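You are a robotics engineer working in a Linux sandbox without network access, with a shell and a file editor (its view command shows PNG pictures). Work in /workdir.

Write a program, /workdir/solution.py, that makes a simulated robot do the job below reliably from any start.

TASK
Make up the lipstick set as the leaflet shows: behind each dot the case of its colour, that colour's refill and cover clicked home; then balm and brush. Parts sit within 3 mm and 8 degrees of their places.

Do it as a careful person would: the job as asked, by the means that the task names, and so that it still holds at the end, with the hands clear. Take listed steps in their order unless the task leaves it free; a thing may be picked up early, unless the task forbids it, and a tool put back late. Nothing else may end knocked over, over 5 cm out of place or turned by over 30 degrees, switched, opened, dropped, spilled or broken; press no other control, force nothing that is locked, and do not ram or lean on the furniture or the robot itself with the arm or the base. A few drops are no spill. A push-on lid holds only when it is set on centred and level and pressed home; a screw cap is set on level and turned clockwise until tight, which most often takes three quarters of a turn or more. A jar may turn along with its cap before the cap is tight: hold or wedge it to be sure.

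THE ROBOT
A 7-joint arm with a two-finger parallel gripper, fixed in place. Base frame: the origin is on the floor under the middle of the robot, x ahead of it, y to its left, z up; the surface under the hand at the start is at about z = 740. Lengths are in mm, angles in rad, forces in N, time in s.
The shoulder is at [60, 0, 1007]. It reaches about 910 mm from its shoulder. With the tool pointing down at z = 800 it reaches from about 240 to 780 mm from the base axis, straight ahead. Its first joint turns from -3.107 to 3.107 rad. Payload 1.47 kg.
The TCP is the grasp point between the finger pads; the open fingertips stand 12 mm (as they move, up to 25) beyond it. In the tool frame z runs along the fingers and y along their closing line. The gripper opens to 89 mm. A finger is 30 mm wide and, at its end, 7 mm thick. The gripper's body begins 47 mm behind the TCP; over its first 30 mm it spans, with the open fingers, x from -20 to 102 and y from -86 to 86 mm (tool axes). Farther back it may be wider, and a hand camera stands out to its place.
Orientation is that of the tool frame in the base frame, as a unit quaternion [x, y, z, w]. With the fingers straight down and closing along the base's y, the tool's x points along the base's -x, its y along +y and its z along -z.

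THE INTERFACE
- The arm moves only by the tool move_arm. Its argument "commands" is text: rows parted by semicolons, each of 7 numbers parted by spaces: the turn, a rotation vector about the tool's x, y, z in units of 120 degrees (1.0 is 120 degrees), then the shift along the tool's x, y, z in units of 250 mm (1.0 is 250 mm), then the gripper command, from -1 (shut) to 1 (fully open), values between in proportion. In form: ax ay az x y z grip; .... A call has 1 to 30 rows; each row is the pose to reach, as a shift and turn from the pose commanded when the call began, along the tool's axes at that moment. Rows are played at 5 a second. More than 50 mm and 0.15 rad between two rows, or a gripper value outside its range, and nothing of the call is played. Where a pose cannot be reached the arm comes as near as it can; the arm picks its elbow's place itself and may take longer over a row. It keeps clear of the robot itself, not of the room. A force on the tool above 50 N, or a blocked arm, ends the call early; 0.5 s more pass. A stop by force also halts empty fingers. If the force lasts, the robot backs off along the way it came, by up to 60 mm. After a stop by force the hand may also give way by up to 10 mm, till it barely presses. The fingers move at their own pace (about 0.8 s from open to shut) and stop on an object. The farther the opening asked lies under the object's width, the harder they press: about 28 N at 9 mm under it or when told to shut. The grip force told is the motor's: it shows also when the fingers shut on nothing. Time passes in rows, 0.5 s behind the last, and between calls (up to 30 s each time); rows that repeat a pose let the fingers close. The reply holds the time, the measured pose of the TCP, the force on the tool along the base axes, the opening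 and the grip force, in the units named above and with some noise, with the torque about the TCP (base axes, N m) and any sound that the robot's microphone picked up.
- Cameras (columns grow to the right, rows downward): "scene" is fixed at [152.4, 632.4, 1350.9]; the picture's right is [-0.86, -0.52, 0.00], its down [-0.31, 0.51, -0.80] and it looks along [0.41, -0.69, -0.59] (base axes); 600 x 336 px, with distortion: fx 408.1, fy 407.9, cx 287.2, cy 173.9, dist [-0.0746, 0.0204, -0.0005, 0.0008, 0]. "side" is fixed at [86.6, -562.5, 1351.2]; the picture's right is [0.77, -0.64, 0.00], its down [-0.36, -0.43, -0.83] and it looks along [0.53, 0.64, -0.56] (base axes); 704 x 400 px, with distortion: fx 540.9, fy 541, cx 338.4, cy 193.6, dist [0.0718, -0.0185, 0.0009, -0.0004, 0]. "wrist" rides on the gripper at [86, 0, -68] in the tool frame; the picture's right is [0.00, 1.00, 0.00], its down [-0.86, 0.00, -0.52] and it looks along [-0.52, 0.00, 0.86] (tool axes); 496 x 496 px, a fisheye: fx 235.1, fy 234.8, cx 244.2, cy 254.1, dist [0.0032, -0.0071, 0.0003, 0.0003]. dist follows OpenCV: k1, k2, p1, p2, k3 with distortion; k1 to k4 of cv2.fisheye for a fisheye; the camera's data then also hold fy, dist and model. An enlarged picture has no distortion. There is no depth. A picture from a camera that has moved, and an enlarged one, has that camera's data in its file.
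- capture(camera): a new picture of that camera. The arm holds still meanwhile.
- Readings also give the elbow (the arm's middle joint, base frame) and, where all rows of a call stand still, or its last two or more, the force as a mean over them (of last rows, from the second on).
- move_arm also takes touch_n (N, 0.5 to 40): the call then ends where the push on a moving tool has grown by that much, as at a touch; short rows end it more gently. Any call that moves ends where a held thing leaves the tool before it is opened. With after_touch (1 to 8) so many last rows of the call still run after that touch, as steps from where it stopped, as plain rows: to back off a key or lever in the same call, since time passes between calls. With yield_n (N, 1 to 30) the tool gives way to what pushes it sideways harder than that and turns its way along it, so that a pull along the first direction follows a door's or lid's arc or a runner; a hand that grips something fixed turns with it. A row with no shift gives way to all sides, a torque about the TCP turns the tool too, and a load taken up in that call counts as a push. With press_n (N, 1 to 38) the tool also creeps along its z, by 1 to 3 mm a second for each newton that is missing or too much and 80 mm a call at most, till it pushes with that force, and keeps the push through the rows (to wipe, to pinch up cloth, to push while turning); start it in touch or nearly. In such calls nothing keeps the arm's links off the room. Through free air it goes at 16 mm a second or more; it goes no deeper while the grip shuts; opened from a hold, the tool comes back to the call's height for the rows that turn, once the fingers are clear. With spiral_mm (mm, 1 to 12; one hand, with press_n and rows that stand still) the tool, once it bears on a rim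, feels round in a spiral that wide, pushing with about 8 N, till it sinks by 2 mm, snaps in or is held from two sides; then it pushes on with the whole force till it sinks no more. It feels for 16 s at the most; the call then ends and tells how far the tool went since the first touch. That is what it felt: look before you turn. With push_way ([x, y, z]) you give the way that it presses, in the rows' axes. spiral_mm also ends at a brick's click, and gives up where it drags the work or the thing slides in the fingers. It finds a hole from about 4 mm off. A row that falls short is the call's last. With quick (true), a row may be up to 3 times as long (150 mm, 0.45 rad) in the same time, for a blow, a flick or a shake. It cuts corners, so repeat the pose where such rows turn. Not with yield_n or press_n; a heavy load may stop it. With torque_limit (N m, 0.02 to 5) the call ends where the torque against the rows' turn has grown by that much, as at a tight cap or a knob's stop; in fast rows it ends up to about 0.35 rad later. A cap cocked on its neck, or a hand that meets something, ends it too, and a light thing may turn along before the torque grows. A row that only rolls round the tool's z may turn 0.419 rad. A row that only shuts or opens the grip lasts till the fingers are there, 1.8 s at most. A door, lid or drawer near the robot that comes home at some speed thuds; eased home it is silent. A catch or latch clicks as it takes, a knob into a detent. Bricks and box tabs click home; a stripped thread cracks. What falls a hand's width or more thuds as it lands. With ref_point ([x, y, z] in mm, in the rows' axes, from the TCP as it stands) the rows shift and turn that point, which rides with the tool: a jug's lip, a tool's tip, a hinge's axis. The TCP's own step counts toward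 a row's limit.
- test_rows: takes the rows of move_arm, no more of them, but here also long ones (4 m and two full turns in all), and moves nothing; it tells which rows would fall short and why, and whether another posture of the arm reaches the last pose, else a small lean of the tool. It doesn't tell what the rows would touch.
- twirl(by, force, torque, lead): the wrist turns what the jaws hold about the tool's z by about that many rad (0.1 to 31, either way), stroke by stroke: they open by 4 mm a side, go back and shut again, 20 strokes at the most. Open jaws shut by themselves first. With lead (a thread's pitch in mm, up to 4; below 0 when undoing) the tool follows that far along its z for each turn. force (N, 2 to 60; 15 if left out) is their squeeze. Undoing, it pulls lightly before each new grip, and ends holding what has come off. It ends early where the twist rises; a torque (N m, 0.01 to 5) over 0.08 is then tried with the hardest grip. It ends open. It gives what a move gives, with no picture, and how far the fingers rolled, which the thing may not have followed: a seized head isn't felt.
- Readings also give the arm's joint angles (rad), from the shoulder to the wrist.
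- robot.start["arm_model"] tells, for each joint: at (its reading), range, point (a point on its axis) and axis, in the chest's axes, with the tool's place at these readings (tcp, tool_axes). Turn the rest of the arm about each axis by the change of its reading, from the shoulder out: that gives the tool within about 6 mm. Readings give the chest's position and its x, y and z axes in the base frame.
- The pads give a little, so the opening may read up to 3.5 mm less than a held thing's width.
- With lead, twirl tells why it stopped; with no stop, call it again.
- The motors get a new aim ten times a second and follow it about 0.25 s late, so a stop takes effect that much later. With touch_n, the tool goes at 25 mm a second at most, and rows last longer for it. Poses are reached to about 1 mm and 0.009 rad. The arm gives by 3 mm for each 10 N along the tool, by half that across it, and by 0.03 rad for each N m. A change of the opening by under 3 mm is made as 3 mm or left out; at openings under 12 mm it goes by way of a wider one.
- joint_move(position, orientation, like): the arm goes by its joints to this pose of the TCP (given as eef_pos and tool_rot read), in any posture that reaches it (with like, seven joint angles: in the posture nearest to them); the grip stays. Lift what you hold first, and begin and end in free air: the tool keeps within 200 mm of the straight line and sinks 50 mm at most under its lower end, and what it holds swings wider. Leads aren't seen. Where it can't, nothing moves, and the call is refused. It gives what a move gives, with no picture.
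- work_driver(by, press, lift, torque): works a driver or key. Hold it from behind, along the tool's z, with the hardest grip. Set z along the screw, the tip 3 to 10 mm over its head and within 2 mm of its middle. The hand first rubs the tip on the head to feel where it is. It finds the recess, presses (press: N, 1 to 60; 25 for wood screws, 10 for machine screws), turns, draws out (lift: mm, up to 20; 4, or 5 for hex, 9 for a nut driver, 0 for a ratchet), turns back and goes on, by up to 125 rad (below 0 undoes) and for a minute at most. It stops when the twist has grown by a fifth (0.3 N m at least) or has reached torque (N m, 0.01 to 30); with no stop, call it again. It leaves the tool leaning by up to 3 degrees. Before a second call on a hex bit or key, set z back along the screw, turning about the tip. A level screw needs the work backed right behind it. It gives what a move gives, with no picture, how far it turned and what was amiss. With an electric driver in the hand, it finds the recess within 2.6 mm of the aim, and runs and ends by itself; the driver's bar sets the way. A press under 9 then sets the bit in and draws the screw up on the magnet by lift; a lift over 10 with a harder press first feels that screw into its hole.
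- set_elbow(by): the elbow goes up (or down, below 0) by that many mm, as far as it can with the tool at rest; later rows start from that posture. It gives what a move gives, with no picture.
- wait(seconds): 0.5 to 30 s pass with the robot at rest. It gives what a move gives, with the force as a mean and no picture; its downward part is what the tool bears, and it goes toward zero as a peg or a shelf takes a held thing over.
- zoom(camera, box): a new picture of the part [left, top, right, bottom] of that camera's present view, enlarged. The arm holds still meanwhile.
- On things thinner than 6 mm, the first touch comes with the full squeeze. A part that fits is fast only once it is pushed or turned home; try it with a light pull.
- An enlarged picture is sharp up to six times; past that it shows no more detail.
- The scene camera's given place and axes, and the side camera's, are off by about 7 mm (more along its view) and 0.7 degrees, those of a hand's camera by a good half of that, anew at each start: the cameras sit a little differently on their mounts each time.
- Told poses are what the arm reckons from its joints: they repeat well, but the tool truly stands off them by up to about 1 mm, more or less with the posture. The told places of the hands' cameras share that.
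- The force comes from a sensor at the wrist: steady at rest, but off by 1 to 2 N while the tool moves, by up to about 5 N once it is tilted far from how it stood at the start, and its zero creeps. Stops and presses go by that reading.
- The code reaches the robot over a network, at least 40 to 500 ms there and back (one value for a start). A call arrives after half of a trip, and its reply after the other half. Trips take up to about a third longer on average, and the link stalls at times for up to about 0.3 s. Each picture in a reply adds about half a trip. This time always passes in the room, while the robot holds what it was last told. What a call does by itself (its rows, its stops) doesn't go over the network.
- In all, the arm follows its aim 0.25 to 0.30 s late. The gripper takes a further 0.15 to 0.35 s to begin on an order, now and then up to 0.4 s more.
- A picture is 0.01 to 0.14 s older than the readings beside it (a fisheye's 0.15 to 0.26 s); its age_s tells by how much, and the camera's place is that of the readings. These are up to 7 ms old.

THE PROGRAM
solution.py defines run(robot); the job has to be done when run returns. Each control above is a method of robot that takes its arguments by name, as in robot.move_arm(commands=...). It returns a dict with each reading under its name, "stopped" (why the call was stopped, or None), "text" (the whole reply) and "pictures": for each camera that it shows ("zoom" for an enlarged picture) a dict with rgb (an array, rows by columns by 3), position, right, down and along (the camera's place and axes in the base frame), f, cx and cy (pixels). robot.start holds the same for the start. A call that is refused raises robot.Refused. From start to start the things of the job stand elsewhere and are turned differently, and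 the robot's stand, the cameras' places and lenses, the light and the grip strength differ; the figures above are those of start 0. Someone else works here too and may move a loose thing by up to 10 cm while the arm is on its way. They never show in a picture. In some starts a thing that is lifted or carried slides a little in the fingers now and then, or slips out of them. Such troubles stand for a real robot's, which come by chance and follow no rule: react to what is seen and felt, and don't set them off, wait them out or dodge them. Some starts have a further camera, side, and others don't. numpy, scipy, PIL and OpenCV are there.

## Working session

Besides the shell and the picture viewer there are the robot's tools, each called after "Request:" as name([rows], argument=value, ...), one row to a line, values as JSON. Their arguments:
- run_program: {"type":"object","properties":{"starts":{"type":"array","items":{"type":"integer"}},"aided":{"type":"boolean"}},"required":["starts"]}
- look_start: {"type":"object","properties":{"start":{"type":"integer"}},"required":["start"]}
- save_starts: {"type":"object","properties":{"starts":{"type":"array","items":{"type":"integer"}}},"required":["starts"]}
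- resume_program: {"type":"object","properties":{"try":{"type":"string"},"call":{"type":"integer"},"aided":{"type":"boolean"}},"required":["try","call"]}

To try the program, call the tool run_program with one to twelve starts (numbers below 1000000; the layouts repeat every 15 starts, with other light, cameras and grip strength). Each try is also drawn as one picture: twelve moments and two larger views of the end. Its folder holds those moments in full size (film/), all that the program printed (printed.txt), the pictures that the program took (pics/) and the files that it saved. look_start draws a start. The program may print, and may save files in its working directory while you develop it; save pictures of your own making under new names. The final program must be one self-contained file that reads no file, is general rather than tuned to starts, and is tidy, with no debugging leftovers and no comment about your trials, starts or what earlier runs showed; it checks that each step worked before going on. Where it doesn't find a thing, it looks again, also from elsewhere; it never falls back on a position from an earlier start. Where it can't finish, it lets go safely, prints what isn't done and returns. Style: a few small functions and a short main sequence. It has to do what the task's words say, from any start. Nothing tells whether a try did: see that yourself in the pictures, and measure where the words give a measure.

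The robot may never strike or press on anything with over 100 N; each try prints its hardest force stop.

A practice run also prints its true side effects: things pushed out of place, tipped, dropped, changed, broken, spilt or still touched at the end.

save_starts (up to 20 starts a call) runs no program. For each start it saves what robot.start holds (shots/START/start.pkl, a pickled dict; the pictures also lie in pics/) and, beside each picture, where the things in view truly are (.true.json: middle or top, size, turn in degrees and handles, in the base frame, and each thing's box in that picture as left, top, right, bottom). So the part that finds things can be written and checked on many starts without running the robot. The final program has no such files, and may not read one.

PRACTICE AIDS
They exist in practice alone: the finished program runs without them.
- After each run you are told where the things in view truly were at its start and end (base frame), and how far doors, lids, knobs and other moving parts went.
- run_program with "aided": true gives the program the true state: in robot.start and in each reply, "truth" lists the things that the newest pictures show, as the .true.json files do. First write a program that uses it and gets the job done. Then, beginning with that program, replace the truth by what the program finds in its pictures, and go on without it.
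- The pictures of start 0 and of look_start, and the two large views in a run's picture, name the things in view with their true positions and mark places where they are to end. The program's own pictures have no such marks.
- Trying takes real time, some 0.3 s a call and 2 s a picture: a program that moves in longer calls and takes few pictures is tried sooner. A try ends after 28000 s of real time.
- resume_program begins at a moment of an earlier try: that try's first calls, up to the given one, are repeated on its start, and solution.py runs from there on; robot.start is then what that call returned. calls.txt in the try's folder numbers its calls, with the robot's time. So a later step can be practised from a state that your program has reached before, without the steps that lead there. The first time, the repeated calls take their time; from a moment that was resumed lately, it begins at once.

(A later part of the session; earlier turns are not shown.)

```bash
cd /workdir && cat src/a_shapes.py src/b_vision.py
```

```text
"""Makes up the lipstick set: cases, refills, covers, then the balm and the brush.

Every thing is a small solid model that is fitted to pictures of the wrist camera. The same
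models give the hand its clearance. Lengths are in mm, poses are 4 x 4 matrices in the base frame.
"""
from contextlib import suppress
from dataclasses import dataclass, replace
from functools import cached_property, lru_cache
from itertools import product

import cv2
import numpy as np
from scipy.ndimage import gaussian_filter1d
from scipy.optimize import linear_sum_assignment
from scipy.spatial.transform import Rotation

# ---------------------------------------------------------------- shapes

TABLE = 740.0
AREA = (220.0, 960.0, -660.0, 620.0)  # the part of the table that is searched: x from, to, y from, to
UP = np.array([0.0, 0.0, 1.0])
COLOURS = ("purple", "orange", "pink", "red")
NONE, BODY, GOLD, BORE, BLACK, MINT, HAIR, TOP, SIDE, HOLE, DOT = range(11)

# Turned parts, from foot to top: (height, radius, material up to the next point).
PROFILES = {
    "case": [(.02, 0, BODY), (0, 10, BODY), (.5, 10.5, BODY), (34.5, 10.5, GOLD), (38, 10.5, BODY),
             (39, 10.5, BODY), (39.98, 9.5, BODY), (40, 7.9, BODY), (38.5, 6.4, BORE), (38.48, 0, NONE)],
    "refill": [(.02, 0, GOLD), (0, 5, GOLD), (1, 6, GOLD), (17, 6, BODY), (17.02, 8, BODY), (37, 8, BODY),
               (37.02, 5.8, BODY), (47.5, 5.8, BODY), (53.8, 3.2, BODY), (55, 1.5, BODY), (55.02, 0, NONE)],
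    "cover": [(.04, 0, BORE), (.02, 8.6, BODY), (0, 10.5, BODY), (1, 10.5, GOLD), (4.2, 10.5, BODY),
              (43.5, 10.5, BODY), (45, 9.3, BODY), (45.02, 0, NONE)],
    "balm": [(.02, 0, MINT), (0, 15.2, MINT), (.8, 16, MINT), (24, 16, GOLD), (34.8, 16, GOLD),
             (36, 14.8, GOLD), (36.02, 0, NONE)],
    "brush": [(.02, 0, BLACK), (0, 5, BLACK), (1, 6, BLACK), (62, 6, BLACK), (70, 4.5, GOLD),
              (88, 3.4, HAIR), (94, 3.6, HAIR), (101, .6, HAIR), (101.02, 0, NONE)],
}
PROFILES = {kind: np.array(points, float) for kind, points in PROFILES.items()}
BOXES = {"stand": (210, 110, 30), "holder": (250, 60, 24), "leaflet": (420, 297, 1)}
LEAFLET_SLOPE = np.radians(63)
HOLDER_FLOOR = {"refill": 7.0, "brush": 5.0}
HOLDER_SLOTS = (-100, -50, 0, 50, 100)
STAND_FLOOR = 12.0
SLEEVE_TOP = 37.0
ON_CASE = {"refill": 23.0, "cover": 40.0}  # the height of their feet in a case
ROW = (75, 25, -25, -75)
HOLES = [(x, -14, 11) for x in ROW] + [(50, 28, 16.5), (-50, 30, 6.5)]  # x, y, radius
DOTS = [(x, -41, 7.5) for x in ROW]
MARKS = {"stand": [(*hole, HOLE) for hole in HOLES] + [(*dot, DOT) for dot in DOTS],
         "holder": [(x, 0, 6.5, HOLE) for x in HOLDER_SLOTS]}
PARTS = [*product(("case", "refill", "cover"), COLOURS), ("balm", ""), ("brush", "")]  # in the leaflet's order


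def unit(v):
    return v / np.maximum(np.linalg.norm(v, axis=-1, keepdims=True), 1e-12)


def pose(p=(0, 0, 0), turn=(0, 0, 0)):
    """The pose at p, turned by a rotation vector or matrix."""
    T = np.eye(4)
    T[:3, :3] = turn if np.ndim(turn) == 2 else Rotation.from_rotvec(turn).as_matrix()
    T[:3, 3] = p
    return T


def inverse(T):
    return pose(-T[:3, :3].T @ T[:3, 3], T[:3, :3].T)


def apply(T, points):
    return np.asarray(points, float) @ T[:3, :3].T + T[:3, 3]


def raised(T, height):
    return pose(UP * height) @ T


def turned_about(point, turn):
    return pose(point, turn) @ pose(-np.asarray(point, float))


def rotvec(R):
    return Rotation.from_matrix(R[:3, :3]).as_rotvec()


def heading(yaw):
    return np.array([np.cos(yaw), np.sin(yaw), 0.0])


def bearing(v):
    return np.arctan2(v[1], v[0])


def wrapped(angle):
    return (angle + np.pi) % (2 * np.pi) - np.pi


@dataclass(eq=False)
class Thing:
    """A turned part or a box; its origin is the middle of its foot and z runs to its top."""
    kind: str
    T: np.ndarray
    colour: str = ""
    size: tuple = None

    @property
    def key(self):
        return self.kind, self.colour

    @property
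    def name(self):
        return f"{self.colour} {self.kind}".strip()

    @property
    def box(self):
        return np.array(self.size or BOXES[self.kind], float)

    @property
    def turned(self):
        return self.kind in PROFILES

    @property
    def length(self):
        return PROFILES[self.kind][:, 0].max() if self.turned else self.box[2]

    @property
    def radius(self):
        return PROFILES[self.kind][:, 1].max() if self.turned else np.hypot(*self.box[:2]) / 2

    @property
    def foot(self):
        return self.T[:3, 3]

    @property
    def axis(self):
        return self.T[:3, 2]

    @property
    def middle(self):
        return self.at(self.length / 2)

    @property
    def top(self):
        """The height of its highest point."""
        return max(self.foot[2], self.at(self.length)[2]) + self.radius * self.turned * np.hypot(*self.axis[:2])

    @property
    def lying(self):
        return abs(self.axis[2]) < .7

    @property
    def leaning(self):
        return .03 < abs(self.axis[2]) < .998

    def at(self, height):
        return self.foot + self.axis * height

    def moved(self, motion):
        return replace(self, T=motion @ self.T)


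def part_at(kind, colour, middle, axis):
    across = unit(np.cross(axis, (0, 1, 0) if abs(axis[2]) > .7 else UP))
    T = pose(middle, np.column_stack([across, np.cross(axis, across), axis]))
    return Thing(kind, T @ pose((0, 0, -PROFILES[kind][:, 0].max() / 2)), colour)


def reversed_part(part):
    return part_at(*part.key, part.middle, -part.axis)


def tip_reach(gap):
    """How far the fingertips stand beyond the TCP at this opening."""
    return np.interp(gap, (0, 15, 25, 40, 60, 89), (24.5, 25.2, 25.1, 24.2, 21.1, 12.3))


def hand_boxes(gap):
    """The hand in the tool frame, as rows of x from, to, y from, to, z from, to."""
    half, tip = gap / 2, tip_reach(gap)
    finger = [(-16, 16, half, half + 7, tip - 42, tip),
              (-8, 8, half + 7, half + 14, tip - 42, tip - 7),
              (-14, 14, half + 3, half + 20, -50, tip - 38),
              (-7, 7, half + 20, half + 36, -52, tip - 47),
              (-7, 7, half + 36, min(half + 53, 87), -75, tip - 56 - gap / 8)]
    mirrored = [(a, b, -d, -c, e, f) for a, b, c, d, e, f in finger]
    body = [(-25, 31, -52, 52, -85, -46), (-38, 38, -52, 52, -190, -85), (-57, -30, -18, 18, -123, -81)]
    camera = [(87, 104, -14, 14, -80, -65), (74, 111, -14, 14, -102, -72), (30, 85, -7, 7, -128, -86)]
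    return np.array(finger + mirrored + body + camera, float)


def hand_things(tool, gap):
    """What the wrist camera can see of the hand."""
    return [Thing("hand", tool @ pose(((a + b) / 2, (c + d) / 2, e)), size=(b - a, d - c, f - e))
            for a, b, c, d, e, f in hand_boxes(gap)[:12]]


def hit_turned(profile, eye, rays):
    z0, r0, material = profile[:-1].T
    z1, r1, _ = profile[1:].T
    slope = (r1 - r0) / (z1 - z0)
    r_eye = r0 + slope * (eye[2] - z0)
    x, y, z = rays.T[:, :, None]
    a = x * x + y * y - (slope * z) ** 2
    b = x * eye[0] + y * eye[1] - slope * z * r_eye
    square = b * b - a * (eye[0] ** 2 + eye[1] ** 2 - r_eye ** 2)
    root = np.sqrt(np.maximum(square, 0))
    t = np.stack([-b - root, -b + root]) / np.where(a == 0, 1e-12, a)
    height = eye[2] + t * z
    t = np.where((square >= 0) & (t > 0) & ((height - z0) * (height - z1) <= 0), t, np.inf).min(0)
    return t.min(1), material.astype(int)[t.argmin(1)]


def hit_box(thing, eye, rays):
    size = thing.box
    corners = np.array([[-.5, -.5, 0], [.5, .5, 1]]) * size
    t = (corners[:, None] - eye) / np.where(rays == 0, 1e-12, rays)
    enter, leave = t.min(0).max(1), t.max(0).min(1)
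    point = eye + rays * enter[:, None]
    material = np.where(point[:, 2] > size[2] - 1e-6, TOP, SIDE)
    for x, y, r, mark in MARKS.get(thing.kind, ()):
        material[(material == TOP) & (np.hypot(point[:, 0] - x, point[:, 1] - y) < r)] = mark
    return np.where((enter < leave) & (enter > 0), enter, np.inf), material


def cast(things, eye, rays):
    """For each ray: the distance to the first thing that it meets, that thing's index, the material."""
    depth = np.full(len(rays), np.inf)
    index, material = np.full(len(rays), -1), np.zeros(len(rays), int)
    for i, thing in enumerate(things):
        to = thing.middle - eye
        near = np.flatnonzero(to @ to - (rays @ to) ** 2 < thing.radius ** 2 + thing.length ** 2 / 4)
        if not len(near):
            continue
        local = apply(inverse(thing.T), eye), rays[near] @ thing.T[:3, :3]
        t, m = hit_turned(PROFILES[thing.kind], *local) if thing.turned else hit_box(thing, *local)
        first = t < depth[near]
        depth[near[first]], index[near[first]], material[near[first]] = t[first], i, m[first]
    return depth, index, material


def distance_to(thing, points):
    """Distance of points from a thing, negative inside. The room under the leaflet counts as taken."""
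    local = apply(inverse(thing.T), points)
    if thing.turned:
        reach = np.column_stack([np.hypot(local[:, 0], local[:, 1]) - thing.radius,
                                 abs(local[:, 2] - thing.length / 2) - thing.length / 2])
    else:
        reach = abs(local - (0, 0, thing.length / 2)) - thing.box / 2
        if thing.kind == "leaflet":
            reach[:, 2] = local[:, 2]
    return np.linalg.norm(np.maximum(reach, 0), axis=1) + np.minimum(reach.max(1), 0)


# ---------------------------------------------------------------- pictures

# For each paint: hue from, to (degrees), saturation from, to, after white balance.
PAINTS = {"purple": (255, 322, .2, 2), "pink": (328, 354, .18, .6), "red": (353, 372, .48, 2),
          "orange": (13, 27.5, .52, 2), "gold": (31, 58, .5, 2), "wood": (23, 40, .24, .54),
          "mint": (85, 185, .09, .6)}
NOMINAL_MOUNT = pose((86, 0, -68), Rotation.from_euler("ZX", (90, -31.15), degrees=True).as_matrix())


def within(value, low, high, soft):
    return np.clip(np.minimum(value - low, high - value) / soft + .5, 0, 1)


def sample(image, pixels, fill=0.0):
    """The image's values at pixels of shape (rows, columns, 2)."""
    pixels = pixels.astype(np.float32)
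    return cv2.remap(image, pixels[..., 0], pixels[..., 1], cv2.INTER_LINEAR, borderValue=(fill,) * 3)


@dataclass
class Camera:
    """What is known of the wrist camera: where it sits on the tool, and how the table looks to it."""
    mount: np.ndarray
    grey: np.ndarray = None


class View:
    """One picture, with the tool's pose and opening at that moment."""

    def __init__(self, picture, tool, gap, camera):
        self.picture, self.tool, self.gap, self.camera = picture, tool, gap, camera
        self.fisheye = picture.get("model") == "fisheye"
        self.focal = np.array([picture["f"], picture.get("fy", picture["f"])])
        self.centre = np.array([picture["cx"], picture["cy"]])
        self.shape = picture["rgb"].shape[:2]
        self.hand = hand_things(tool, gap)
        self.paints = {}

    @property
    def T(self):
        return self.tool @ self.camera.mount

    @property
    def eye(self):
        return self.T[:3, 3]

    def bent(self, angle):
        return angle * np.polyval([*self.picture["dist"][::-1], 1], angle ** 2)

    def project(self, points):
        p = apply(inverse(self.T), points)
        if self.fisheye:
            off = np.maximum(np.hypot(p[..., 0], p[..., 1]), 1e-9)
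            scale = self.bent(np.minimum(np.arctan2(off, p[..., 2]), 1.6)) / off
        else:
            scale = 1 / np.maximum(p[..., 2], 1e-3)
        return p[..., :2] * scale[..., None] * self.focal + self.centre

    def rays(self, pixels):
        p = (np.asarray(pixels, float) - self.centre) / self.focal
        off = np.linalg.norm(p, axis=-1, keepdims=True)
        angle = off + (off - self.bent(off)) if self.fisheye else np.arctan(off)
        return np.concatenate([unit(p) * np.sin(angle), np.cos(angle)], -1) @ self.T[:3, :3].T

    def shows(self, points, margin=4):
        pixels, (rows, columns) = self.project(points), self.shape
        inside = ((pixels >= margin) & (pixels < (columns - margin, rows - margin))).all(-1)
        if self.fisheye:
            inside &= np.linalg.norm(pixels - self.centre, axis=-1) < .51 * rows - margin
        return inside

    def pixel_size(self, point):
        to = point - self.eye
        return (np.linalg.norm(to) if self.fisheye else to @ self.T[:3, 2]) / self.focal[0]

    @cached_property
    def open_mask(self):
        """Where the picture shows the room, neither the hand nor the lens's rim."""
        pixels = np.mgrid[:self.shape[1]:4, :self.shape[0]:4].T + 1.5
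        rays = self.rays(pixels.reshape(-1, 2))
        free = (cast(self.hand, self.eye, rays)[1] < 0) & self.shows(self.eye + rays, 0)
        free = cv2.erode(free.reshape(pixels.shape[:2]).astype(np.uint8), np.ones((5, 5)))
        return cv2.resize(free, self.shape[::-1], interpolation=cv2.INTER_NEAREST).astype(np.float32)

    @cached_property
    def rgb(self):
        return cv2.GaussianBlur(self.picture["rgb"].astype(np.float32), (0, 0), .6) / self.camera.grey

    @cached_property
    def hsv(self):
        return cv2.cvtColor(self.rgb, cv2.COLOR_RGB2HSV)

    @cached_property
    def contrast(self):
        """Brightness and two colour differences; the latter weigh more, as shadows leave them alone."""
        mix = np.array([[.2, .3, .1], [1.5, -1.5, 0], [.6, .6, -1.2]], np.float32)
        return self.rgb @ mix.T

    def paint(self, name):
        """How well each pixel fits a paint, from 0 to 1."""
        if name not in self.paints:
            hue, saturation, value = cv2.split(self.hsv)
            if name == "black":
                fit = within(value, -1, .45, .15) * within(saturation * value, -1, .16, .06)
            else:
                low, high, pale, deep = PAINTS[name]
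                hue = (hue - (low + high) / 2 + 180) % 360 - 180
                fit = within(hue, (low - high) / 2, (high - low) / 2, 4) * within(saturation, pale, deep, .08)
                fit *= within(value * saturation, .04, 9, .03)
            self.paints[name] = fit.astype(np.float32)
        return self.paints[name]


def table_grey(views):
    pixels = [v.picture["rgb"][v.open_mask > 0] for v in views]
    return np.median(np.concatenate(pixels), axis=0).astype(np.float32)


# ---------------------------------------------------------------- fitting models to edges

def circle(x, y, z, radius, spacing):
    angle = np.linspace(0, 2 * np.pi, max(8, int(2 * np.pi * radius / spacing)), endpoint=False)
    out = np.column_stack([np.cos(angle), np.sin(angle), 0 * angle])
    return (x, y, z) + radius * out, np.cross(UP, out)


def line(start, end, spacing):
    count = int(np.linalg.norm(end - start) / spacing + .5)
    steps = (np.arange(count)[:, None] + .5) / max(count, 1)
    return start + steps * (end - start), np.tile(unit(end - start), (count, 1))


def curves(thing, eye):
    """Points and tangents, in the thing's own frame, of all that could show as an edge from the eye."""
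    if not thing.turned:
        corners = np.array([[1, 1, 2], [-1, 1, 2], [-1, -1, 2], [1, -1, 2]]) * thing.box / 2
        found = [line(corners[i - 1], corners[i], 6) for i in range(4)]
        return found + [circle(x, y, thing.length, r, 2) for x, y, r, _ in MARKS.get(thing.kind, ())]
    profile, eye = PROFILES[thing.kind], apply(inverse(thing.T), eye)
    found = [circle(0, 0, z, r, 1.2) for z, r, _ in profile if r > 1]
    for (z0, r0, _), (z1, r1, _) in zip(profile, profile[1:]):
        cosine = (r0 + (r1 - r0) / (z1 - z0) * (eye[2] - z0)) / max(np.hypot(*eye[:2]), 1e-6)
        if abs(cosine) < 1 and z1 - z0 > 1:
            for side in (1, -1):
                out = heading(bearing(eye) + side * np.arccos(cosine))
                found.append(line(r0 * out + z0 * UP, r1 * out + z1 * UP, 1.2))
    return found


def outline(view, thing, others):
    """The thing's visible edges: points, and for each the way across the edge."""
    points, tangents = (np.concatenate(c) for c in zip(*curves(thing, view.eye)))
    points = apply(thing.T, points)
    across = unit(np.cross(tangents @ thing.T[:3, :3].T, points - view.eye))
    sides = np.concatenate([points + .06 * across, points - .06 * across])
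    depth, index, material = (a.reshape(2, -1) for a in cast([thing], view.eye, unit(sides - view.eye)))
    keep = (material[0] != material[1]) & view.shows(points)
    if not thing.turned:
        keep &= (material == TOP).any(0)
    points, across = points[keep], across[keep]
    for shift in (-1, 1):
        beside = points + shift * across - view.eye
        hidden = cast(others, view.eye, unit(beside))[0] < np.linalg.norm(beside, axis=1) - 2.5
        points, across = points[~hidden], across[~hidden]
    return points, across


def edges(view, thing, others, reach):
    """For the model's edge points: how far across the picture's edge lies, and how clear it is."""
    points, across = outline(view, thing, [*others, *view.hand])
    if not len(points):
        return points, across, np.zeros(0), np.zeros(0)
    pixel = view.pixel_size(thing.middle)
    reach, step = max(reach, 1.5 * pixel), pixel / 2
    offsets = np.arange(-reach - 3 * pixel, reach + 3 * pixel, step)
    probes = points[:, None] + offsets[:, None] * across[:, None]
    along = unit(np.cross(across, points - view.eye))[:, None] * min(.4, 1.5 * pixel)
    profile = sum(sample(view.contrast, view.project(probes + k * along)) for k in (-1, 0, 1)) / 3
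    slope = np.linalg.norm(gaussian_filter1d(profile, 1.6, axis=1, order=1, mode="nearest"), axis=2) * 2
    before, here, after = slope[:, :-2], slope[:, 1:-1], slope[:, 2:]
    offsets = offsets[1:-1]
    merit = (here >= before) * (here > after) * here * np.exp(-(offsets / reach) ** 2) * (abs(offsets) <= reach)
    best = np.arange(len(points)), merit.argmax(1)
    bend = np.minimum(before[best] - 2 * here[best] + after[best], -1e-6)
    offset = offsets[best[1]] + step * np.clip((before[best] - after[best]) / bend / 2, -.5, .5)
    return points, across, offset, np.clip((here[best] - .015) / .03, 0, 1) * (merit[best] > 0)


def leverage(points, across, frame):
    """How far edge points move across for a shift along, and a turn about, the frame's axes."""
    R = frame[:3, :3]
    return np.hstack([across @ R, np.cross(points - frame[:3, 3], across) @ R])


def solve(rows, offsets, weights, spread, so_far, noise):
    """The step that best explains the offsets, heedless of outliers, within the given spread."""
    step, trust = np.zeros(len(spread)), weights
    for scale in (4, 2, 1, 1, 1):
        A = rows * spread
        normal = A.T @ (A * trust[:, None]) / (3 * noise) ** 2 + np.eye(len(spread))
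        pull = A.T @ (trust * offsets) / (3 * noise) ** 2 - so_far / np.maximum(spread, 1e-9)
        step = spread * np.linalg.solve(normal, pull)
        trust = weights / (1 + ((offsets - rows @ step) / (scale * noise)) ** 2) ** 2
    return step


def fit(views, thing, others, spread, reaches=(2, 1, .6), axes=np.eye(3)):
    """Moves a thing onto its edges. spread: how far it may shift along and turn about the axes."""
    spread, so_far = np.array(spread, float), np.zeros(6)
    for reach in reaches:
        points, across, offsets, weights = (np.concatenate(a) for a in
                                            zip(*(edges(v, thing, others, reach) for v in views)))
        frame = pose(thing.middle, axes)
        noise = max(reach / 4, min(v.pixel_size(thing.middle) for v in views) / 2)
        step = solve(leverage(points, across, frame), offsets, weights, spread, so_far, noise)
        thing, so_far = thing.moved(frame @ pose(step[:3], step[3:]) @ inverse(frame)), so_far + step
    return thing


def support(views, thing, others):
    """How many of the model's edge points the pictures bear out, and how many there are."""
    found = total = 0
    for view in views:
        _, _, offsets, weights = edges(view, thing, others, 1)
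        found += weights @ (abs(offsets) < .3 + .6 * view.pixel_size(thing.middle))
        total += len(weights)
    return found, total


def confirmed(views, thing, others, share=.5, least=20):
    found, total = support(views, thing, others)
    return total >= least and found >= share * total


def calibrate(camera, views, stand):
    """Finds the camera's true mount, and the stand's place, from views of the stand."""
    spread, so_far = np.array([6, 6, 6, .02, .02, .02, 20, 20, 0, 0, 0, .2]), np.zeros(12)
    for reach in (7, 6, 4, 2, 1, 1):
        frame, data = pose(stand.middle), []
        for view in views:
            points, across, offsets, weights = edges(view, stand, [], reach)
            rows = np.hstack([-leverage(points, across, view.T), leverage(points, across, frame)])
            data.append((rows, offsets, weights / max(1, view.pixel_size(stand.middle)) ** 2))
        step = solve(*(np.concatenate(a) for a in zip(*data)), spread, so_far, max(reach / 3, .5))
        camera.mount = camera.mount @ pose(step[:3], step[3:6])
        stand, so_far = stand.moved(frame @ pose(step[6:9], step[9:]) @ inverse(frame)), so_far + step
    return stand
```

```bash
cd /workdir && cat src/b_x_finding.py
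```

```text
# ---------------------------------------------------------------- finding the stand, holder and leaflet

CELL = 3.0
ON_TABLE = (20, 20, 0, 0, 0, .2)


def top_view(views, image_of, height):
    """The pictures laid on a level plane, as a map over x and y."""
    x, y = np.mgrid[AREA[0]:AREA[1]:CELL, AREA[2]:AREA[3]:CELL]
    points = np.stack([x, y, 0 * x + height], -1)
    total, weight = 0, 1e-9
    for view in views:
        pixels = view.project(points)
        w = sample(view.open_mask, pixels) * unit(view.eye - points)[..., 2] ** 12
        total, weight = total + w * sample(image_of(view), pixels), weight + w
    level = (total / weight).astype(np.float32)
    return points, np.where(weight > 1e-6, level, np.median(level[weight > 1e-6]))


def best_match(points, level, regions, span, yaws):
    """The place and yaw at which the map is highest inside a pattern against the regions around it."""
    half = int(span / CELL)
    x, y = np.mgrid[-half:half + 1, -half:half + 1] * CELL
    best = (-np.inf, None)
    for yaw in np.radians(yaws):
        c, s = np.cos(yaw), np.sin(yaw)
        kernel = sum(w * mask / mask.sum() for w, mask in regions(c * x + s * y, c * y - s * x))
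        score = cv2.filter2D(level, -1, kernel.astype(np.float32), borderType=cv2.BORDER_REPLICATE)
        cell = np.unravel_index(score.argmax(), score.shape)
        if score[cell] > best[0]:
            best = score[cell], pose((*points[cell][:2], TABLE), UP * yaw)
    return best


def brightness(view):
    return np.log(np.clip(view.rgb.min(2), .7, 1.7))


def find_stand(views):
    """A bright board with darker holes and dots."""
    def regions(x, y):
        out = np.maximum(abs(x) - 105, abs(y) - 55)
        marks = np.any([np.hypot(x - a, y - b) < r for a, b, r in HOLES + DOTS], axis=0)
        return (1, (out < 0) & ~marks), (-.5, marks), (-.5, (out > 0) & (out < 12))
    score, T = best_match(*top_view(views, brightness, TABLE + 30), regions, 135, np.arange(0, 360, 4))
    return Thing("stand", T) if score > .15 else None


def find_holder(views):
    """A bar of wood."""
    def regions(x, y):
        out = np.maximum(abs(x) - 125, abs(y) - 30)
        return (1, out < 0), (-1, (out > 0) & (out < 20))
    wood = top_view(views, lambda view: view.paint("wood"), TABLE + 24)
    score, T = best_match(*wood, regions, 155, np.arange(0, 180, 3))
    return Thing("holder", T) if score > .3 else None


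def find_leaflet(views, stand):
    """By its lower edge: paper behind it, table before it and beyond its ends."""
    def regions(x, y):
        return ((1, (abs(x) < 205) & (y > 0) & (y < 15)), (-.7, (abs(x) < 205) & (y < 0) & (y > -15)),
                (-.3, (abs(x) > 225) & (abs(x) < 250) & (abs(y - 8) < 8)))
    points, level = top_view(views, brightness, TABLE)
    level[(distance_to(stand, points.reshape(-1, 3)) < 25).reshape(level.shape) | (points[..., 0] < 560)] = 0
    score, T = best_match(points, level, regions, 255, np.arange(-125, -54, 1.5))
    sheet = T @ pose(turn=(LEAFLET_SLOPE, 0, 0)) @ pose((0, BOXES["leaflet"][1] / 2, -1))
    return fit(views, Thing("leaflet", sheet), [], ON_TABLE, (15, 8, 4, 2)) if score > .1 else None


def dot_colours(views, stand):
    """The colour of each dot on the stand, in the order of the holes."""
    points = apply(stand.T, [[(x + dx, y + dy, stand.length) for dx, dy in product((-3, 0, 3), repeat=2)]
                             for x, y, _ in DOTS])
    score = sum(np.array([sample(v.paint(c) * v.open_mask, v.project(points)).mean(1) for c in COLOURS])
                for v in views)
    return [COLOURS[i] for i in linear_sum_assignment(-score.T)[1]]


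# ---------------------------------------------------------------- finding the parts

def body_paint(kind, colour):
    return colour or {"balm": "mint", "brush": "black"}[kind]


def votes(view, thing):
    """For each material of a part, what each pixel says for it (1) or against it (-1)."""
    key = body_paint(*thing.key), "votes"
    if key not in view.paints:
        own, gold = view.paint(key[0]), view.paint("gold")
        maps = {NONE: -.5 * own, GOLD: np.maximum(2 * gold - 1, own - 1), HAIR: 0 * own,
                BORE: np.maximum(2 * own - 1, view.paint("black") - 1)}
        body = np.maximum(2 * own - 1, .7 * gold - 1)
        view.paints[key] = np.stack([maps.get(material, body) for material in range(HAIR + 1)])
    return view.paints[key]


def face(view, thing, others, grid):
    """Points over what shows of a part and just around it, their materials, and the share that shows."""
    sight = unit(thing.middle - view.eye)
    side = np.cross(thing.axis + 1e-6, sight)
    wide, long = thing.radius + 4, thing.length / 2 * np.linalg.norm(side) + thing.radius + 6
    u, v = np.mgrid[-wide:wide:grid, -long:long:grid]
    plane = thing.middle + u[..., None] * unit(side) + v[..., None] * np.cross(sight, unit(side))
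    rays = unit(plane.reshape(-1, 3) - view.eye)
    depth, index, material = cast([thing], view.eye, rays)
    inside = index == 0
    depth = np.where(inside, depth, np.linalg.norm(thing.middle - view.eye))
    points = view.eye + rays * depth[:, None]
    keep = cv2.dilate(inside.reshape(u.shape).astype(np.uint8), np.ones((3, 3))).ravel() > 0
    keep &= view.shows(points) & (cast([*others, *view.hand], view.eye, rays)[0] > depth - 1)
    return points[keep], material[keep], keep[inside].mean()


def best_shift(view, thing, others, motions, grid=1.6):
    """The part after that one of some motions which fits the picture's colours best.

    Gives also the area (mm2) that fits, less the area that doesn't, and the whole area that shows."""
    points, material, _ = face(view, thing, others, grid)
    moved = points @ motions[:, :3, :3].transpose(0, 2, 1) + motions[:, None, :3, 3]
    pixels = np.clip(view.project(moved).round().astype(int), 0, np.array(view.shape[::-1]) - 1)
    area = votes(view, thing)[material, pixels[..., 1], pixels[..., 0]].sum(1) * grid ** 2
    return thing.moved(motions[area.argmax()]), area.max(), np.count_nonzero(material) * grid ** 2


def shifts(reach, step, first=(1, 0, 0), second=(0, 1, 0)):
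    offsets = sorted(np.arange(-reach, reach + step / 2, step), key=abs)
    return np.array([pose(a * np.array(first) + b * np.array(second)) for a, b in product(offsets, offsets)])


def evidence(view, thing, others):
    """A part's rating, and the shares of its area and of its edges that the picture bears out."""
    _, area, shown = best_shift(view, thing, others, shifts(0, 1), 1)
    found, total = support([view], thing, others)
    return area + 2.5 * (2 * found - total), (1 + area / max(shown, 1)) / 2, found / max(total, 20)


def convincing(view, thing, others):
    _, colours, outlines = evidence(view, thing, others)
    return outlines > .55 and colours > (.1 if thing.kind == "brush" else .35)  # the brush mirrors what is near


def settle(view, thing, others):
    """Fits a part that rests on something."""
    thing = best_shift(view, thing, others, shifts(4.5, 1.5))[0]
    if not thing.leaning:
        return fit([view], thing, others, (5, 5, 0, 0, 0, .2 * thing.lying), (2.5, 1.5, .8, .5))
    thing = fit([view], thing, others, (6, 6, 6, .2, .2, .2), (4, 3, 2.5, 1.5, 1, .8, .5))
    return part_at(*thing.key, thing.middle, thing.axis)


def best_fit(view, guesses, others):
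    """The rating and the pose of the best of some guesses, each tried either way round."""
    guesses = guesses + [reversed_part(part) for part in guesses if part.lying or part.kind not in HOLDER_FLOOR]
    parts = [settle(view, part, others) for part in guesses]
    rated = [(evidence(view, part, others)[0] - 60 * (part.axis[2] < -.7) - 60 * part.leaning, part)
             for part in parts]
    return max(rated, key=lambda option: option[0], default=(-np.inf, None))


def fit_held(view, part, others):
    """Fits a held part. Gives its pose, and whether it has slid down or turned between the pads."""
    def rating(option):
        found, total = support([view], option[1], others)
        return 2 * found - total - option[0]
    axes, pivot = view.tool[:3, :3], apply(view.tool, (0, 0, tip_reach(view.gap) - 10))
    firm = 0, fit([view], part, others, (.8, .3, .1, .002, .006, .002), (2, 1, .6), axes)
    if confirmed([view], firm[1], others, .85):
        return firm[1], False
    slides = [(25 + 2 * abs(down) + abs(tilt), raised(turned_about(pivot, axes[:, 1] * np.radians(tilt)), -down))
              for down, tilt in product((-2, 0, 2, 4, 7, 10), (-10, -5, 0, 5, 10))]
    slid = [(doubt, fit([view], part.moved(slide), others, (.8, .3, 1, .002, .04, .002), (2, 1, .6), axes))
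            for doubt, slide in slides]
    best = max(firm, *slid, key=rating)[1]
    has_slid = np.linalg.norm(best.foot - firm[1].foot) > 2.2 or best.axis @ firm[1].axis < np.cos(.06)
    return best if has_slid else firm[1], has_slid


def vanished(view, part, others):
    """Whether the picture shows that a part is no longer where it was."""
    if np.linalg.norm(part.middle - view.eye) > 330 or face(view, part, others, 2)[2] < .35:
        return False
    _, area, shown = best_shift(view, part, others, shifts(3, 3), 2)
    return area < -.3 * shown and not confirmed([view], fit([view], part, others, (2, 2, 0, 0, 0, 0)), others, .6)


def under(point, things):
    """The stand or holder that is under a point, if any."""
    return next((t for t in things if t.kind in MARKS and distance_to(t, [(*point[:2], TABLE + 5)])[0] < 0), None)


def ground(point, things):
    """The height of the surface under a point."""
    fixture = under(point, things)
    return fixture.top if fixture else TABLE


def sockets(kind, thing):
    """Where the foot of a part may stand in or on a thing."""
    if thing.kind == "holder" and kind in HOLDER_FLOOR:
        return [apply(thing.T, (x, 0, HOLDER_FLOOR[kind])) for x in HOLDER_SLOTS]
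    if thing.kind == "stand":
        return [apply(thing.T, (x, y, STAND_FLOOR)) for x, y, r in HOLES if r > PROFILES[kind][:, 1].max()]
    if thing.kind == "case" and thing.axis[2] > .9 and kind in ON_CASE:
        return [thing.at(ON_CASE[kind])]
    return []


def postures(key, eye, point, things):
    """The ways in which a part that is seen in line with a point may rest."""
    probe, ray = part_at(*key, np.zeros(3), UP), unit(point - eye)
    rests = [(probe.length / 2, UP)] + [(probe.length / 2, -UP)] * (probe.kind not in HOLDER_FLOOR)
    rests += [(probe.radius, heading(yaw)) for yaw in np.radians(np.arange(0, 360, 20))]
    for level in {TABLE} | {t.top for t in things if t.kind in MARKS}:
        for height, axis in rests:
            middle = eye + ray * (level + height - eye[2]) / ray[2]
            if ground(middle, things) == level:
                yield part_at(*key, middle, axis)
    for thing in things:
        for foot in sockets(probe.kind, thing):
            if np.linalg.norm(np.cross(foot + UP * probe.length / 2 - eye, ray)) < 25:
                yield part_at(*key, foot + UP * probe.length / 2, UP)


def leanings(key, eye, point, things):
    """The ways in which a part that is seen in line with a point may lean, or be caught in a hole."""
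    ray, rises = unit(point - eye), np.radians((-70, -45, -18, 18, 45, 70))
    for height, rise, yaw in product((20, 32, 44), rises, np.radians(np.arange(0, 360, 30))):
        middle = eye + ray * (TABLE + height - eye[2]) / ray[2]
        yield part_at(*key, middle, np.cos(rise) * heading(yaw) + np.sin(rise) * UP)


def explain(view, point, keys, things, ways):
    """The rating and the pose of the part that best explains what is seen in line with a point."""
    guesses = []
    for key in keys:
        trials = [best_shift(view, part, things, shifts(9, 3), 2.4) for part in ways(key, view.eye, point, things)]
        parts = [part for part, _, _ in sorted(trials, key=lambda trial: -trial[1])]
        guesses += [part for part in parts if part.lying][:3] + [part for part in parts if not part.lying][:3]
    return best_fit(view, guesses, things)


def sightings(view, paint, things):
    """Points in line with those patches of a paint that no known thing explains."""
    mask = np.maximum(view.paint(paint), view.paint("gold") * (paint == "mint")) * view.open_mask > .5
    _, index, material = cast(things, view.eye, view.rays(np.column_stack([columns, rows])))
    explains = np.array([t.turned or t.kind == "leaflet" or (t.kind, paint) == ("holder", "mint")
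                         for t in things] + [False])
    taken = explains[index] | (material == DOT) | (material == HOLE) & (paint == "black")
    mask[rows[taken], columns[taken]] = False
    mask = cv2.morphologyEx(mask.astype(np.uint8), cv2.MORPH_OPEN, np.ones((3, 3)))
    _, _, stats, centres = cv2.connectedComponentsWithStats(mask)
    points = []
    for area, ray in sorted(zip(stats[1:, cv2.CC_STAT_AREA], view.rays(centres[1:])), key=lambda s: -s[0]):
        point = view.eye + ray * (TABLE + 25 - view.eye[2]) / min(ray[2], -1e-3)
        if ray[2] < -.6 and 50 < area * view.pixel_size(point) ** 2 < 4000:
            points.append(point)
    if paint == "black":
        slots = [apply(t.T, (x, y, 7)) for t in things for x, y, r, _ in MARKS.get(t.kind, ()) if r < 7]
        points += [foot + UP * 50 for foot in slots if all(np.linalg.norm(t.foot - foot) > 15 or not t.turned
                                                           for t in things)]
    return [p for p in points if AREA[0] < p[0] < AREA[1] and AREA[2] < p[1] < AREA[3]
            and view.shows(p, 25) and np.linalg.norm(p - view.eye) < 400]
```

```bash
cd /workdir && cat src/c_arm.py
```

```text
# ---------------------------------------------------------------- the arm

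class Setback(Exception):
    """A step did not go as planned."""


class Blocked(Setback):
    """No grip reaches a part."""


class Lost(Setback):
    """The stand or the holder has to be searched for."""


OPEN, SHUT = 89.0, 0.0
SHOULDER = np.array([60.0, 0.0, 1007.0])
UPPER_ARM, FOREARM, FOREARM_KINK, WRIST_BACK, WRIST_OFFSET = 297.7, 351.2, .2225, 247.0, 76.0
ELBOW_UP = [0, 0, 0, 1.8, 0, 1.3, 0]
OUTWARD_GIVE = .4  # how far the arm gives outward for each mm that it gives upward


def tool_pose(p, yaw=0.0, pitch=0.0, roll=0.0):
    """The tool pointing down with its camera toward yaw, leaned sideways by roll and camera up by pitch."""
    return pose(p, Rotation.from_euler("ZXY", (yaw, roll, -pitch)).as_matrix() * (1, -1, -1))


def tool_angles(tool):
    yaw, roll, dip = Rotation.from_matrix(tool[:3, :3] * (1, -1, -1)).as_euler("ZXY")
    return np.array([yaw, -dip, roll])


def wrist(tool):
    """With the elbow up: the wrist's centre, its distance from the shoulder, its bend and its roll."""
    x, y, z, tcp = tool[:3].T
    centre = tcp - WRIST_BACK * z
    for _ in range(5):
        to, reach = unit(centre - SHOULDER), np.linalg.norm(centre - SHOULDER)
        cosine = (FOREARM ** 2 + reach ** 2 - UPPER_ARM ** 2) / (2 * FOREARM * reach)
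        dip = np.arccos(np.clip(cosine, -1, 1)) + FOREARM_KINK
        forearm = np.cos(dip) * to + np.sin(dip) * unit(to * to[2] - UP)
        out = unit(forearm - z * (forearm @ z))
        centre = tcp - WRIST_BACK * z - WRIST_OFFSET * out
    outward = unit((centre - SHOULDER) * (1, 1, 0))
    flipped = out @ outward < 0 and abs(out @ np.cross(UP, outward)) < .5 and forearm @ z > .7
    return centre, reach, np.arccos(forearm @ z) * (-1 if flipped else 1), np.arctan2(out @ y, out @ x)


def between(start, end, share):
    turn = Rotation.from_rotvec(share * rotvec(inverse(start) @ end)).as_matrix()
    return pose(start[:3, 3] + share * (end[:3, 3] - start[:3, 3]), start[:3, :3] @ turn)


def apart(a, b):
    """The distance and the angle between two poses."""
    return np.linalg.norm(a[:3, 3] - b[:3, 3]), np.linalg.norm(rotvec(inverse(a) @ b))


def in_steps(start, poses, step):
    steps = []
    for a, b in zip([start, *poses], poses):
        distance, angle = apart(a, b)
        count = int(np.ceil(max(distance / step, angle / .14, 1e-6)))
        steps += [between(a, b, (i + 1) / count) for i in range(count)]
    return steps


class Arm:
    """Moves the robot by poses, and keeps track of the pose that it was last told."""

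    def __init__(self, robot):
        self.robot, self.opening, self.heard = robot, OPEN, ""
        self.note(robot.start)
        self.aim = self.tool

    def note(self, reply):
        self.tool = pose(reply["eef_pos"], Rotation.from_quat(reply["tool_rot"]).as_matrix())
        self.gap, self.force = reply["finger_gap"], np.array(reply["force"])
        self.twisted = max(abs(reply["joint angles"][joint]) for joint in (0, 2)) > 1.9
        self.heard += str(reply.get("heard") or "")

    def call(self, control, **arguments):
        try:
            return getattr(self.robot, control)(**arguments)
        except self.robot.Refused as refusal:
            raise Setback(f"{control} was refused: {refusal}") from refusal

    def send(self, poses, **options):
        """One call with a row for each pose. Gives the reason why it was stopped, if it was."""
        steps = [inverse(self.aim) @ T for T in poses]
        rows = [[*rotvec(T) / np.radians(120), *T[:3, 3] / 250, 2 * self.opening / OPEN - 1] for T in steps]
        text = ";".join(" ".join(f"{value:.5f}" for value in row) for row in rows)
        reply = self.call("move_arm", commands=text, **options)
        self.note(reply)
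        self.aim = self.tool if "measured" in (reply["stopped"] or "") else poses[-1]
        return reply["stopped"]

    def play(self, poses, **options):
        """One call in free air or up to a touch. Tells whether it ran to its end."""
        way = unit(poses[-1][:3, 3] - self.aim[:3, 3])
        stopped = self.send(poses, **options)
        if stopped:
            self.aim = pose(way * (way @ (self.tool[:3, 3] - self.aim[:3, 3]))) @ self.aim
        distance, angle = apart(self.aim, self.tool)
        astray = distance > 3.5 or angle > .035
        self.aim = between(self.aim, self.tool, 1 if astray else .2)
        return not (stopped or astray)

    def move(self, *poses, step=45.0, **options):
        """Goes through poses and comes to rest. Tells whether it got there."""
        steps = in_steps(self.aim, list(poses), step) + [poses[-1]]
        size = 30 if step < 10 else 20
        return all(self.play(steps[i:i + size], **options) for i in range(0, len(steps), size))

    def go(self, *poses, **options):
        if not self.move(*poses, **options):
            raise Setback("the arm was stopped on its way")

    def feel_down(self, depth):
        """Goes down gently. Tells whether it touched something."""
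        return not self.move(raised(self.aim, -depth), step=2.0, touch_n=3.5)

    def feel_round(self, width):
        """Searches for an opening under the held part; if there is none, backs off."""
        if not self.send([self.aim] * 5, press_n=7.0, spiral_mm=width, push_way=list(-self.aim[2, :3])):
            self.send([raised(self.aim, 7)] * 3)
            self.aim = self.tool

    def press(self, limit):
        """Pushes down till something snaps, keeping in line as the arm gives. Tells the last force."""
        start, zero, self.heard = self.tool[:3, 3], self.force, ""
        ahead = -2.5 * (UP + OUTWARD_GIVE * heading(bearing(start - SHOULDER)))
        for _ in range(10):
            moved, force = self.tool[:3, 3] - start, self.force - zero
            if "snap" in self.heard or force[2] > limit or moved[2] < -6:
                break
            if self.send([pose(ahead + (.15 * force - .7 * moved) * (1, 1, 0)) @ self.aim] * 2):
                break
        self.send([self.tool] * 2)
        return force[2]

    def set_opening(self, opening):
        self.opening = opening
        self.play([self.aim] * 3)

    def wait(self, seconds):
        self.note(self.call("wait", seconds=seconds))

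    def rest_at(self, tool):
        """Goes by its joints to a pose, with the elbow up."""
        turn = Rotation.from_matrix(tool[:3, :3]).as_quat()
        self.note(self.call("joint_move", position=list(tool[:3, 3]), orientation=list(turn), like=ELBOW_UP))
        self.aim = self.tool


# ---------------------------------------------------------------- grips and ways

WALL = 1000.0
PAD = 15.5  # half a finger's width
END_GRIP = {"case": 24, "refill": 20.5, "cover": 18, "balm": 23, "brush": 45}  # fingertips over the foot
SIDE_GRIP = {"case": 30, "refill": 29, "cover": 30, "balm": 28, "brush": 45}  # a finger's corner over the foot
GRIP_MIDDLE = {"case": 20, "refill": 27, "cover": 22, "balm": 18, "brush": 40}  # where a part is widest
SPINS = [pose(turn=UP * angle) for angle in np.radians(np.arange(0, 360, 15))]
BALL = 55 * unit(np.array([p for p in product((-1, 0, 1), repeat=3) if any(p)], float))


def wide(part):
    """The opening with which a part is met and left."""
    return 2 * part.radius + 11


def box_points(box, spacing):
    axes = [np.linspace(a, b, 2 + int((b - a) / spacing)) for a, b in np.reshape(box, (3, 2))]
    points = np.stack(np.meshgrid(*axes), -1).reshape(-1, 3)
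    return points[(points[:, :, None] == np.reshape(box, (3, 2))).any((1, 2))]


@lru_cache
def hand_points(gap):
    """Points on the pads, and on the rest of the hand, in the tool frame."""
    boxes = [box_points(box, 6 if box[5] > -45 else 10) for box in hand_boxes(gap)]
    points = np.concatenate(boxes + [box_points((-42, 42, -42, 42, -290, -190), 20)])
    pads = points[:, 2] > tip_reach(gap) - 30
    return points[pads], points[~pads]


def part_points(part):
    heights = np.linspace(0, part.length, 7)
    return apply(part.T, np.concatenate([circle(0, 0, z, part.radius, 8)[0] for z in heights]))


def clearance(points, things):
    near = [t for t in things if not t.turned or
            (np.abs(points - t.middle).max(1) < t.length / 2 + 30).any()]
    return min([WALL - points[:, 0].max()] + [distance_to(t, points).min() for t in near])


def strain(tool):
    """How awkward a pose is for the arm; infinite where the arm can't take it."""
    _, reach, bend, roll = wrist(tool)
    if not 170 < reach < 638 or not .15 < bend < 2.8 or abs(roll) > 2.7:
        return np.inf
    return max(0, reach - 610) / 10 + 5 * max(0, .45 - bend) + roll ** 2 / 8


def cost(tool, part, things):
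    """How poor a pose of the tool is for taking or leaving a part; infinite where it won't do."""
    awkward = max(strain(tool), strain(raised(tool, 100)))
    if awkward == np.inf:
        return awkward
    pads, rest = (apply(tool, points) for points in hand_points(wide(part)))
    rest = np.concatenate([rest, wrist(tool)[0] + BALL])
    base = [t for t in things if t.kind in MARKS and t.top < part.middle[2] + 5 and under(part.middle, [t])]
    obstacles = [t for t in things if t not in base and np.linalg.norm((t.middle - part.middle)[:2]) > 5]
    if min(clearance(pads, base), pads[:, 2].min() - TABLE) < .5:
        return np.inf
    room = min(clearance(pads, obstacles), clearance(rest, obstacles + base), rest[:, 2].min() - TABLE)
    eye = apply(tool, NOMINAL_MOUNT[:3, 3])
    sight = part.at(0 if part.lying else 20) - eye
    hidden = cast(obstacles, eye, unit(sight)[None])[0][0] < np.linalg.norm(sight)
    return awkward + max(0, 14 - room) ** 2 / 20 + 3 * hidden if room > 2.5 else np.inf


def best_pose(part, grip, things):
    """The cost and the best pose of the tool for a grip, which may go round a part that stands."""
    tools = [part.T @ spin @ grip for spin in SPINS[:1 if part.lying else None]]
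    return min(((cost(tool, part, things), tool) for tool in tools), key=lambda option: option[0])


def end_grip(part, lean, higher=0):
    """The tool in the frame of a part that it holds from the top."""
    height = END_GRIP[part.kind] + higher + PAD * abs(np.sin(lean))
    return tool_pose(UP * height, 0, lean) @ pose((0, 0, -tip_reach(2 * part.radius)))


def side_grip(part, side, lean, roll=0.0):
    """The tool in the frame of a lying part, leaning from its top's end, the pads just off the table."""
    T = pose(turn=UP * roll) @ tool_pose((0, 0, 0), side * np.pi / 2, side * (np.pi / 2 - lean))
    tip, share = tip_reach(2 * part.radius), np.clip(lean / .45, -1, 1)
    corners = apply(T, list(product((PAD, -PAD), np.array([1, -1]) * (wide(part) / 2 + 7), [tip])))
    inward = pose(turn=UP * roll)[:3, 1]
    anchor = apply(T, (PAD * np.sign(T[:3, 0] @ inward) * abs(share), 0, tip))
    along = part.length / 2 + share * (SIDE_GRIP[part.kind] - part.length / 2)
    return pose(inward * (part.radius - 1.2 - corners[:, 1].max()) / inward[1] + UP * (along - anchor[2])) @ T


def righting_grips(part):
    """Grips, with their costs, in which a lying part can be stood on its foot."""
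    return [(abs(lean - 45) / 10, side_grip(part, side, np.radians(lean)))
            for side in (1, -1) for lean in range(30, 66, 5)]


def end_grips(part):
    """Grips, with their costs, in which a part that stands can be put into its seat."""
    return [(abs(lean) / 5 + higher, end_grip(part, np.radians(lean), higher))
            for higher in (0, 5) for lean in (0, 8, -8, 15, -15, 22, -22, 30, -30)]


def relay_grips(part):
    """Grips, with their costs, in which a part that lies or stands on its head can be laid elsewhere."""
    leans = [(lean, 0) for lean in range(-55, 41, 5) if part.lying or lean <= -30]
    leans += list(product((-20, 0, 20), (7, -7, 11, -11, 14, -14, 17, -17))) * bool(part.lying)
    grips = [(abs(lean) / 10 + abs(roll) / 2, side_grip(part, side, *np.radians((lean, roll))))
             for side in (1, -1) for lean, roll in leans]
    shifted = [(abs(along) / 3, raised(side_grip(part, side, 0, np.radians(roll)), along))
               for side in (1, -1) for along in (10, -10, 19, -19) for roll in (0, 12, -12)]
    shallow = [(extra + 6, pose((0, -3, 0)) @ grip) for extra, grip in grips + shifted]
    return grips + (shifted + shallow * bool(part.leaning)) * bool(part.lying)


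def best_transfer(part, goals, grips, things):
    """The best way to bring a part to one of some goals: its cost, the tool's pose at the part, the goal."""
    best = (np.inf, None, None)
    for extra, grip in sorted(grips, key=lambda option: option[0]):
        first, tool = best_pose(part, grip, things) if extra < best[0] - 1 else (np.inf, None)
        for rank, goal in enumerate(goals):
            if extra + first + rank / 2 < best[0] - 1:
                total = extra + first + rank / 2 + best_pose(goal, grip, things)[0]
                best = min(best, (total, tool, goal), key=lambda option: option[0])
    return best


def free_spots(near, things, count=8):
    """Places on the table with room around them and in easy reach, the nearest first."""
    x, y = np.mgrid[400:661:20, -460:461:20]
    spots = np.column_stack([x.ravel(), y.ravel(), 0 * x.ravel() + TABLE])
    room = np.min([distance_to(t, spots + UP * 15) for t in things], axis=0)
    order = np.linalg.norm(spots - near, axis=1) + 6 * np.maximum(0, 90 - room)
    chosen = []
    for i in np.argsort(order):
        if room[i] > 40 and np.linalg.norm((spots[i] - SHOULDER)[:2]) < 620 and len(chosen) < count:
            chosen += [spots[i]] * all(np.linalg.norm(spots[i] - other) > 55 for other in chosen)
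    return chosen


def standing_places(part, things):
    return [part_at(*part.key, spot + UP * part.length / 2, UP) for spot in free_spots(part.middle, things)]


def lying_places(part, things):
    """Poses on the table from which a part is easily stood up."""
    places = [part_at(*part.key, spot + UP * part.radius, heading(bearing(spot - SHOULDER) + turn))
              for spot in free_spots(part.middle, things) for turn in np.radians((90, -90, 60, -60, 120, -120))]
    grips = [side_grip(part, side, np.radians(40)) for side in (1, -1)]
    return [place for place in places if min(cost(place.T @ grip, place, things) for grip in grips) < 2]


def plan(part, seat, things):
    """The tool's pose at a part, and the goal of its next move: its seat, or else a better posture."""
    options = [(np.inf, None, None)]
    if part.axis[2] > .7:
        goals = standing_places(part, things) if part.leaning else [seat]
        options.append(best_transfer(part, goals, end_grips(part), things))
    else:
        if part.lying:
            options.append(best_transfer(part, standing_places(part, things), righting_grips(part), things))
        if options[-1][0] > 9:
            total, tool, goal = best_transfer(part, lying_places(part, things), relay_grips(part), things)
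            options.append((total + 9, tool, goal))
    total, tool, goal = min(options, key=lambda option: option[0])
    if total == np.inf:
        raise Blocked(f"no grip reaches the {part.name}")
    return tool, goal


def rolling_stroke(part, things):
    """A pose of the shut fingers on a lying part, and their shift, that roll it away from what is near."""
    points, strokes = np.concatenate(hand_points(SHUT)), []
    for way in np.array([[1], [-1]]) * unit(np.cross(part.axis, UP)):
        rooms = [clearance(part_points(part) + way * step + UP * 3, things) for step in (4, 12, 24, 36)]
        for ahead, turn, lean in product((-8, -4, 0, 4, 7, 10), (0, np.pi), (0, .25, -.25, .5, -.5)):
            top = part.at(GRIP_MIDDLE[part.kind]) + UP * (part.radius + 7 * abs(np.sin(lean))) + way * ahead
            tool = tool_pose(top, bearing(way) + turn, 0, lean) @ pose((0, 0, -tip_reach(SHUT)))
            shift = way * 2 * (PAD - ahead)
            room = min(clearance(apply(tool, points) + shift * share, things) for share in (0, .5, 1))
            if room > 1.5 and min(rooms[:2]) > 1:
                strokes.append((strain(tool) + ahead / 2 + 6 * abs(lean) - min(rooms[-1], 40) / 3, tool, shift))
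    total, tool, shift = min(strokes, key=lambda stroke: stroke[0], default=(np.inf, None, None))
    if total == np.inf:
        raise Setback(f"the {part.name} is wedged in")
    return tool, shift


def overhead(tool, things, held=None):
    """A pose of the tool raised till the fingers, and what they hold, are over all that stands near."""
    points = hand_points(OPEN / 2)[0]
    lowest = apply(tool, np.concatenate([points, part_points(held)]) if held else points)[:, 2].min()
    tops = [t.top for t in things if t.turned and np.linalg.norm((t.middle - tool[:3, 3])[:2]) < 75]
    return raised(tool, max(0, max(tops + [TABLE + 45]) + 18 - lowest))


def route(start, end, lift, pull, laps):
    """Poses from start to end: up by lift, across while drawn in and straightened by pull, and down."""
    angles, turn = tool_angles(start), wrapped(tool_angles(end) - tool_angles(start)) + (2 * np.pi * laps, 0, 0)
    count = 1 + int(max((apart(start, end)[0] + pull) / 40, np.linalg.norm(turn) / .13))
    poses = []
    for share in np.linspace(0, 1, count + 1):
        bulge, p = np.sin(np.pi * share), start[:3, 3] + share * (end[:3, 3] - start[:3, 3])
        x, y, _ = p - pull * bulge * heading(bearing(p - SHOULDER))
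        yaw, *leans = angles + share * turn
        leans = np.array(leans) * (1 - bulge * (pull > 0))
        poses.append(tool_pose((x, y, max(start[2, 3], end[2, 3]) + lift), yaw, *leans))
    return poses + [end]


def within_reach(tool):
    _, reach, bend, roll = wrist(tool)
    return 150 < reach < 644 and bend > .08 and abs(roll) < 2.85


def clear_route(start, end, things, gap, held=None):
    """The lowest and straightest route that the arm can take and that keeps clear of things."""
    points = np.concatenate([*hand_points(gap), *([part_points(held)] if held else [])])

    def room(tool):
        return clearance(np.concatenate([apply(tool, points), wrist(tool)[0] + BALL]), things)
    enough, best = min(15, room(start) - 1, room(end) - 1), (min(4, room(start) - 1), None)
    for lift, pull in sorted(product((0, 20, 45, 75, 110), (0, 50, 120, 200)), key=sum):
        for laps in (0, 1, -1):
            poses = route(start, end, lift, pull, laps)
            if all(within_reach(tool) for tool in poses[1:-1]):
                least = min(room(tool) for tool in in_steps(poses[0], poses[1:], 20))
                if least >= enough:
                    return poses
                best = max(best, (least, poses), key=lambda option: option[0])
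    if best[1] is None:
        raise Setback("no clear way")
    return best[1]
```

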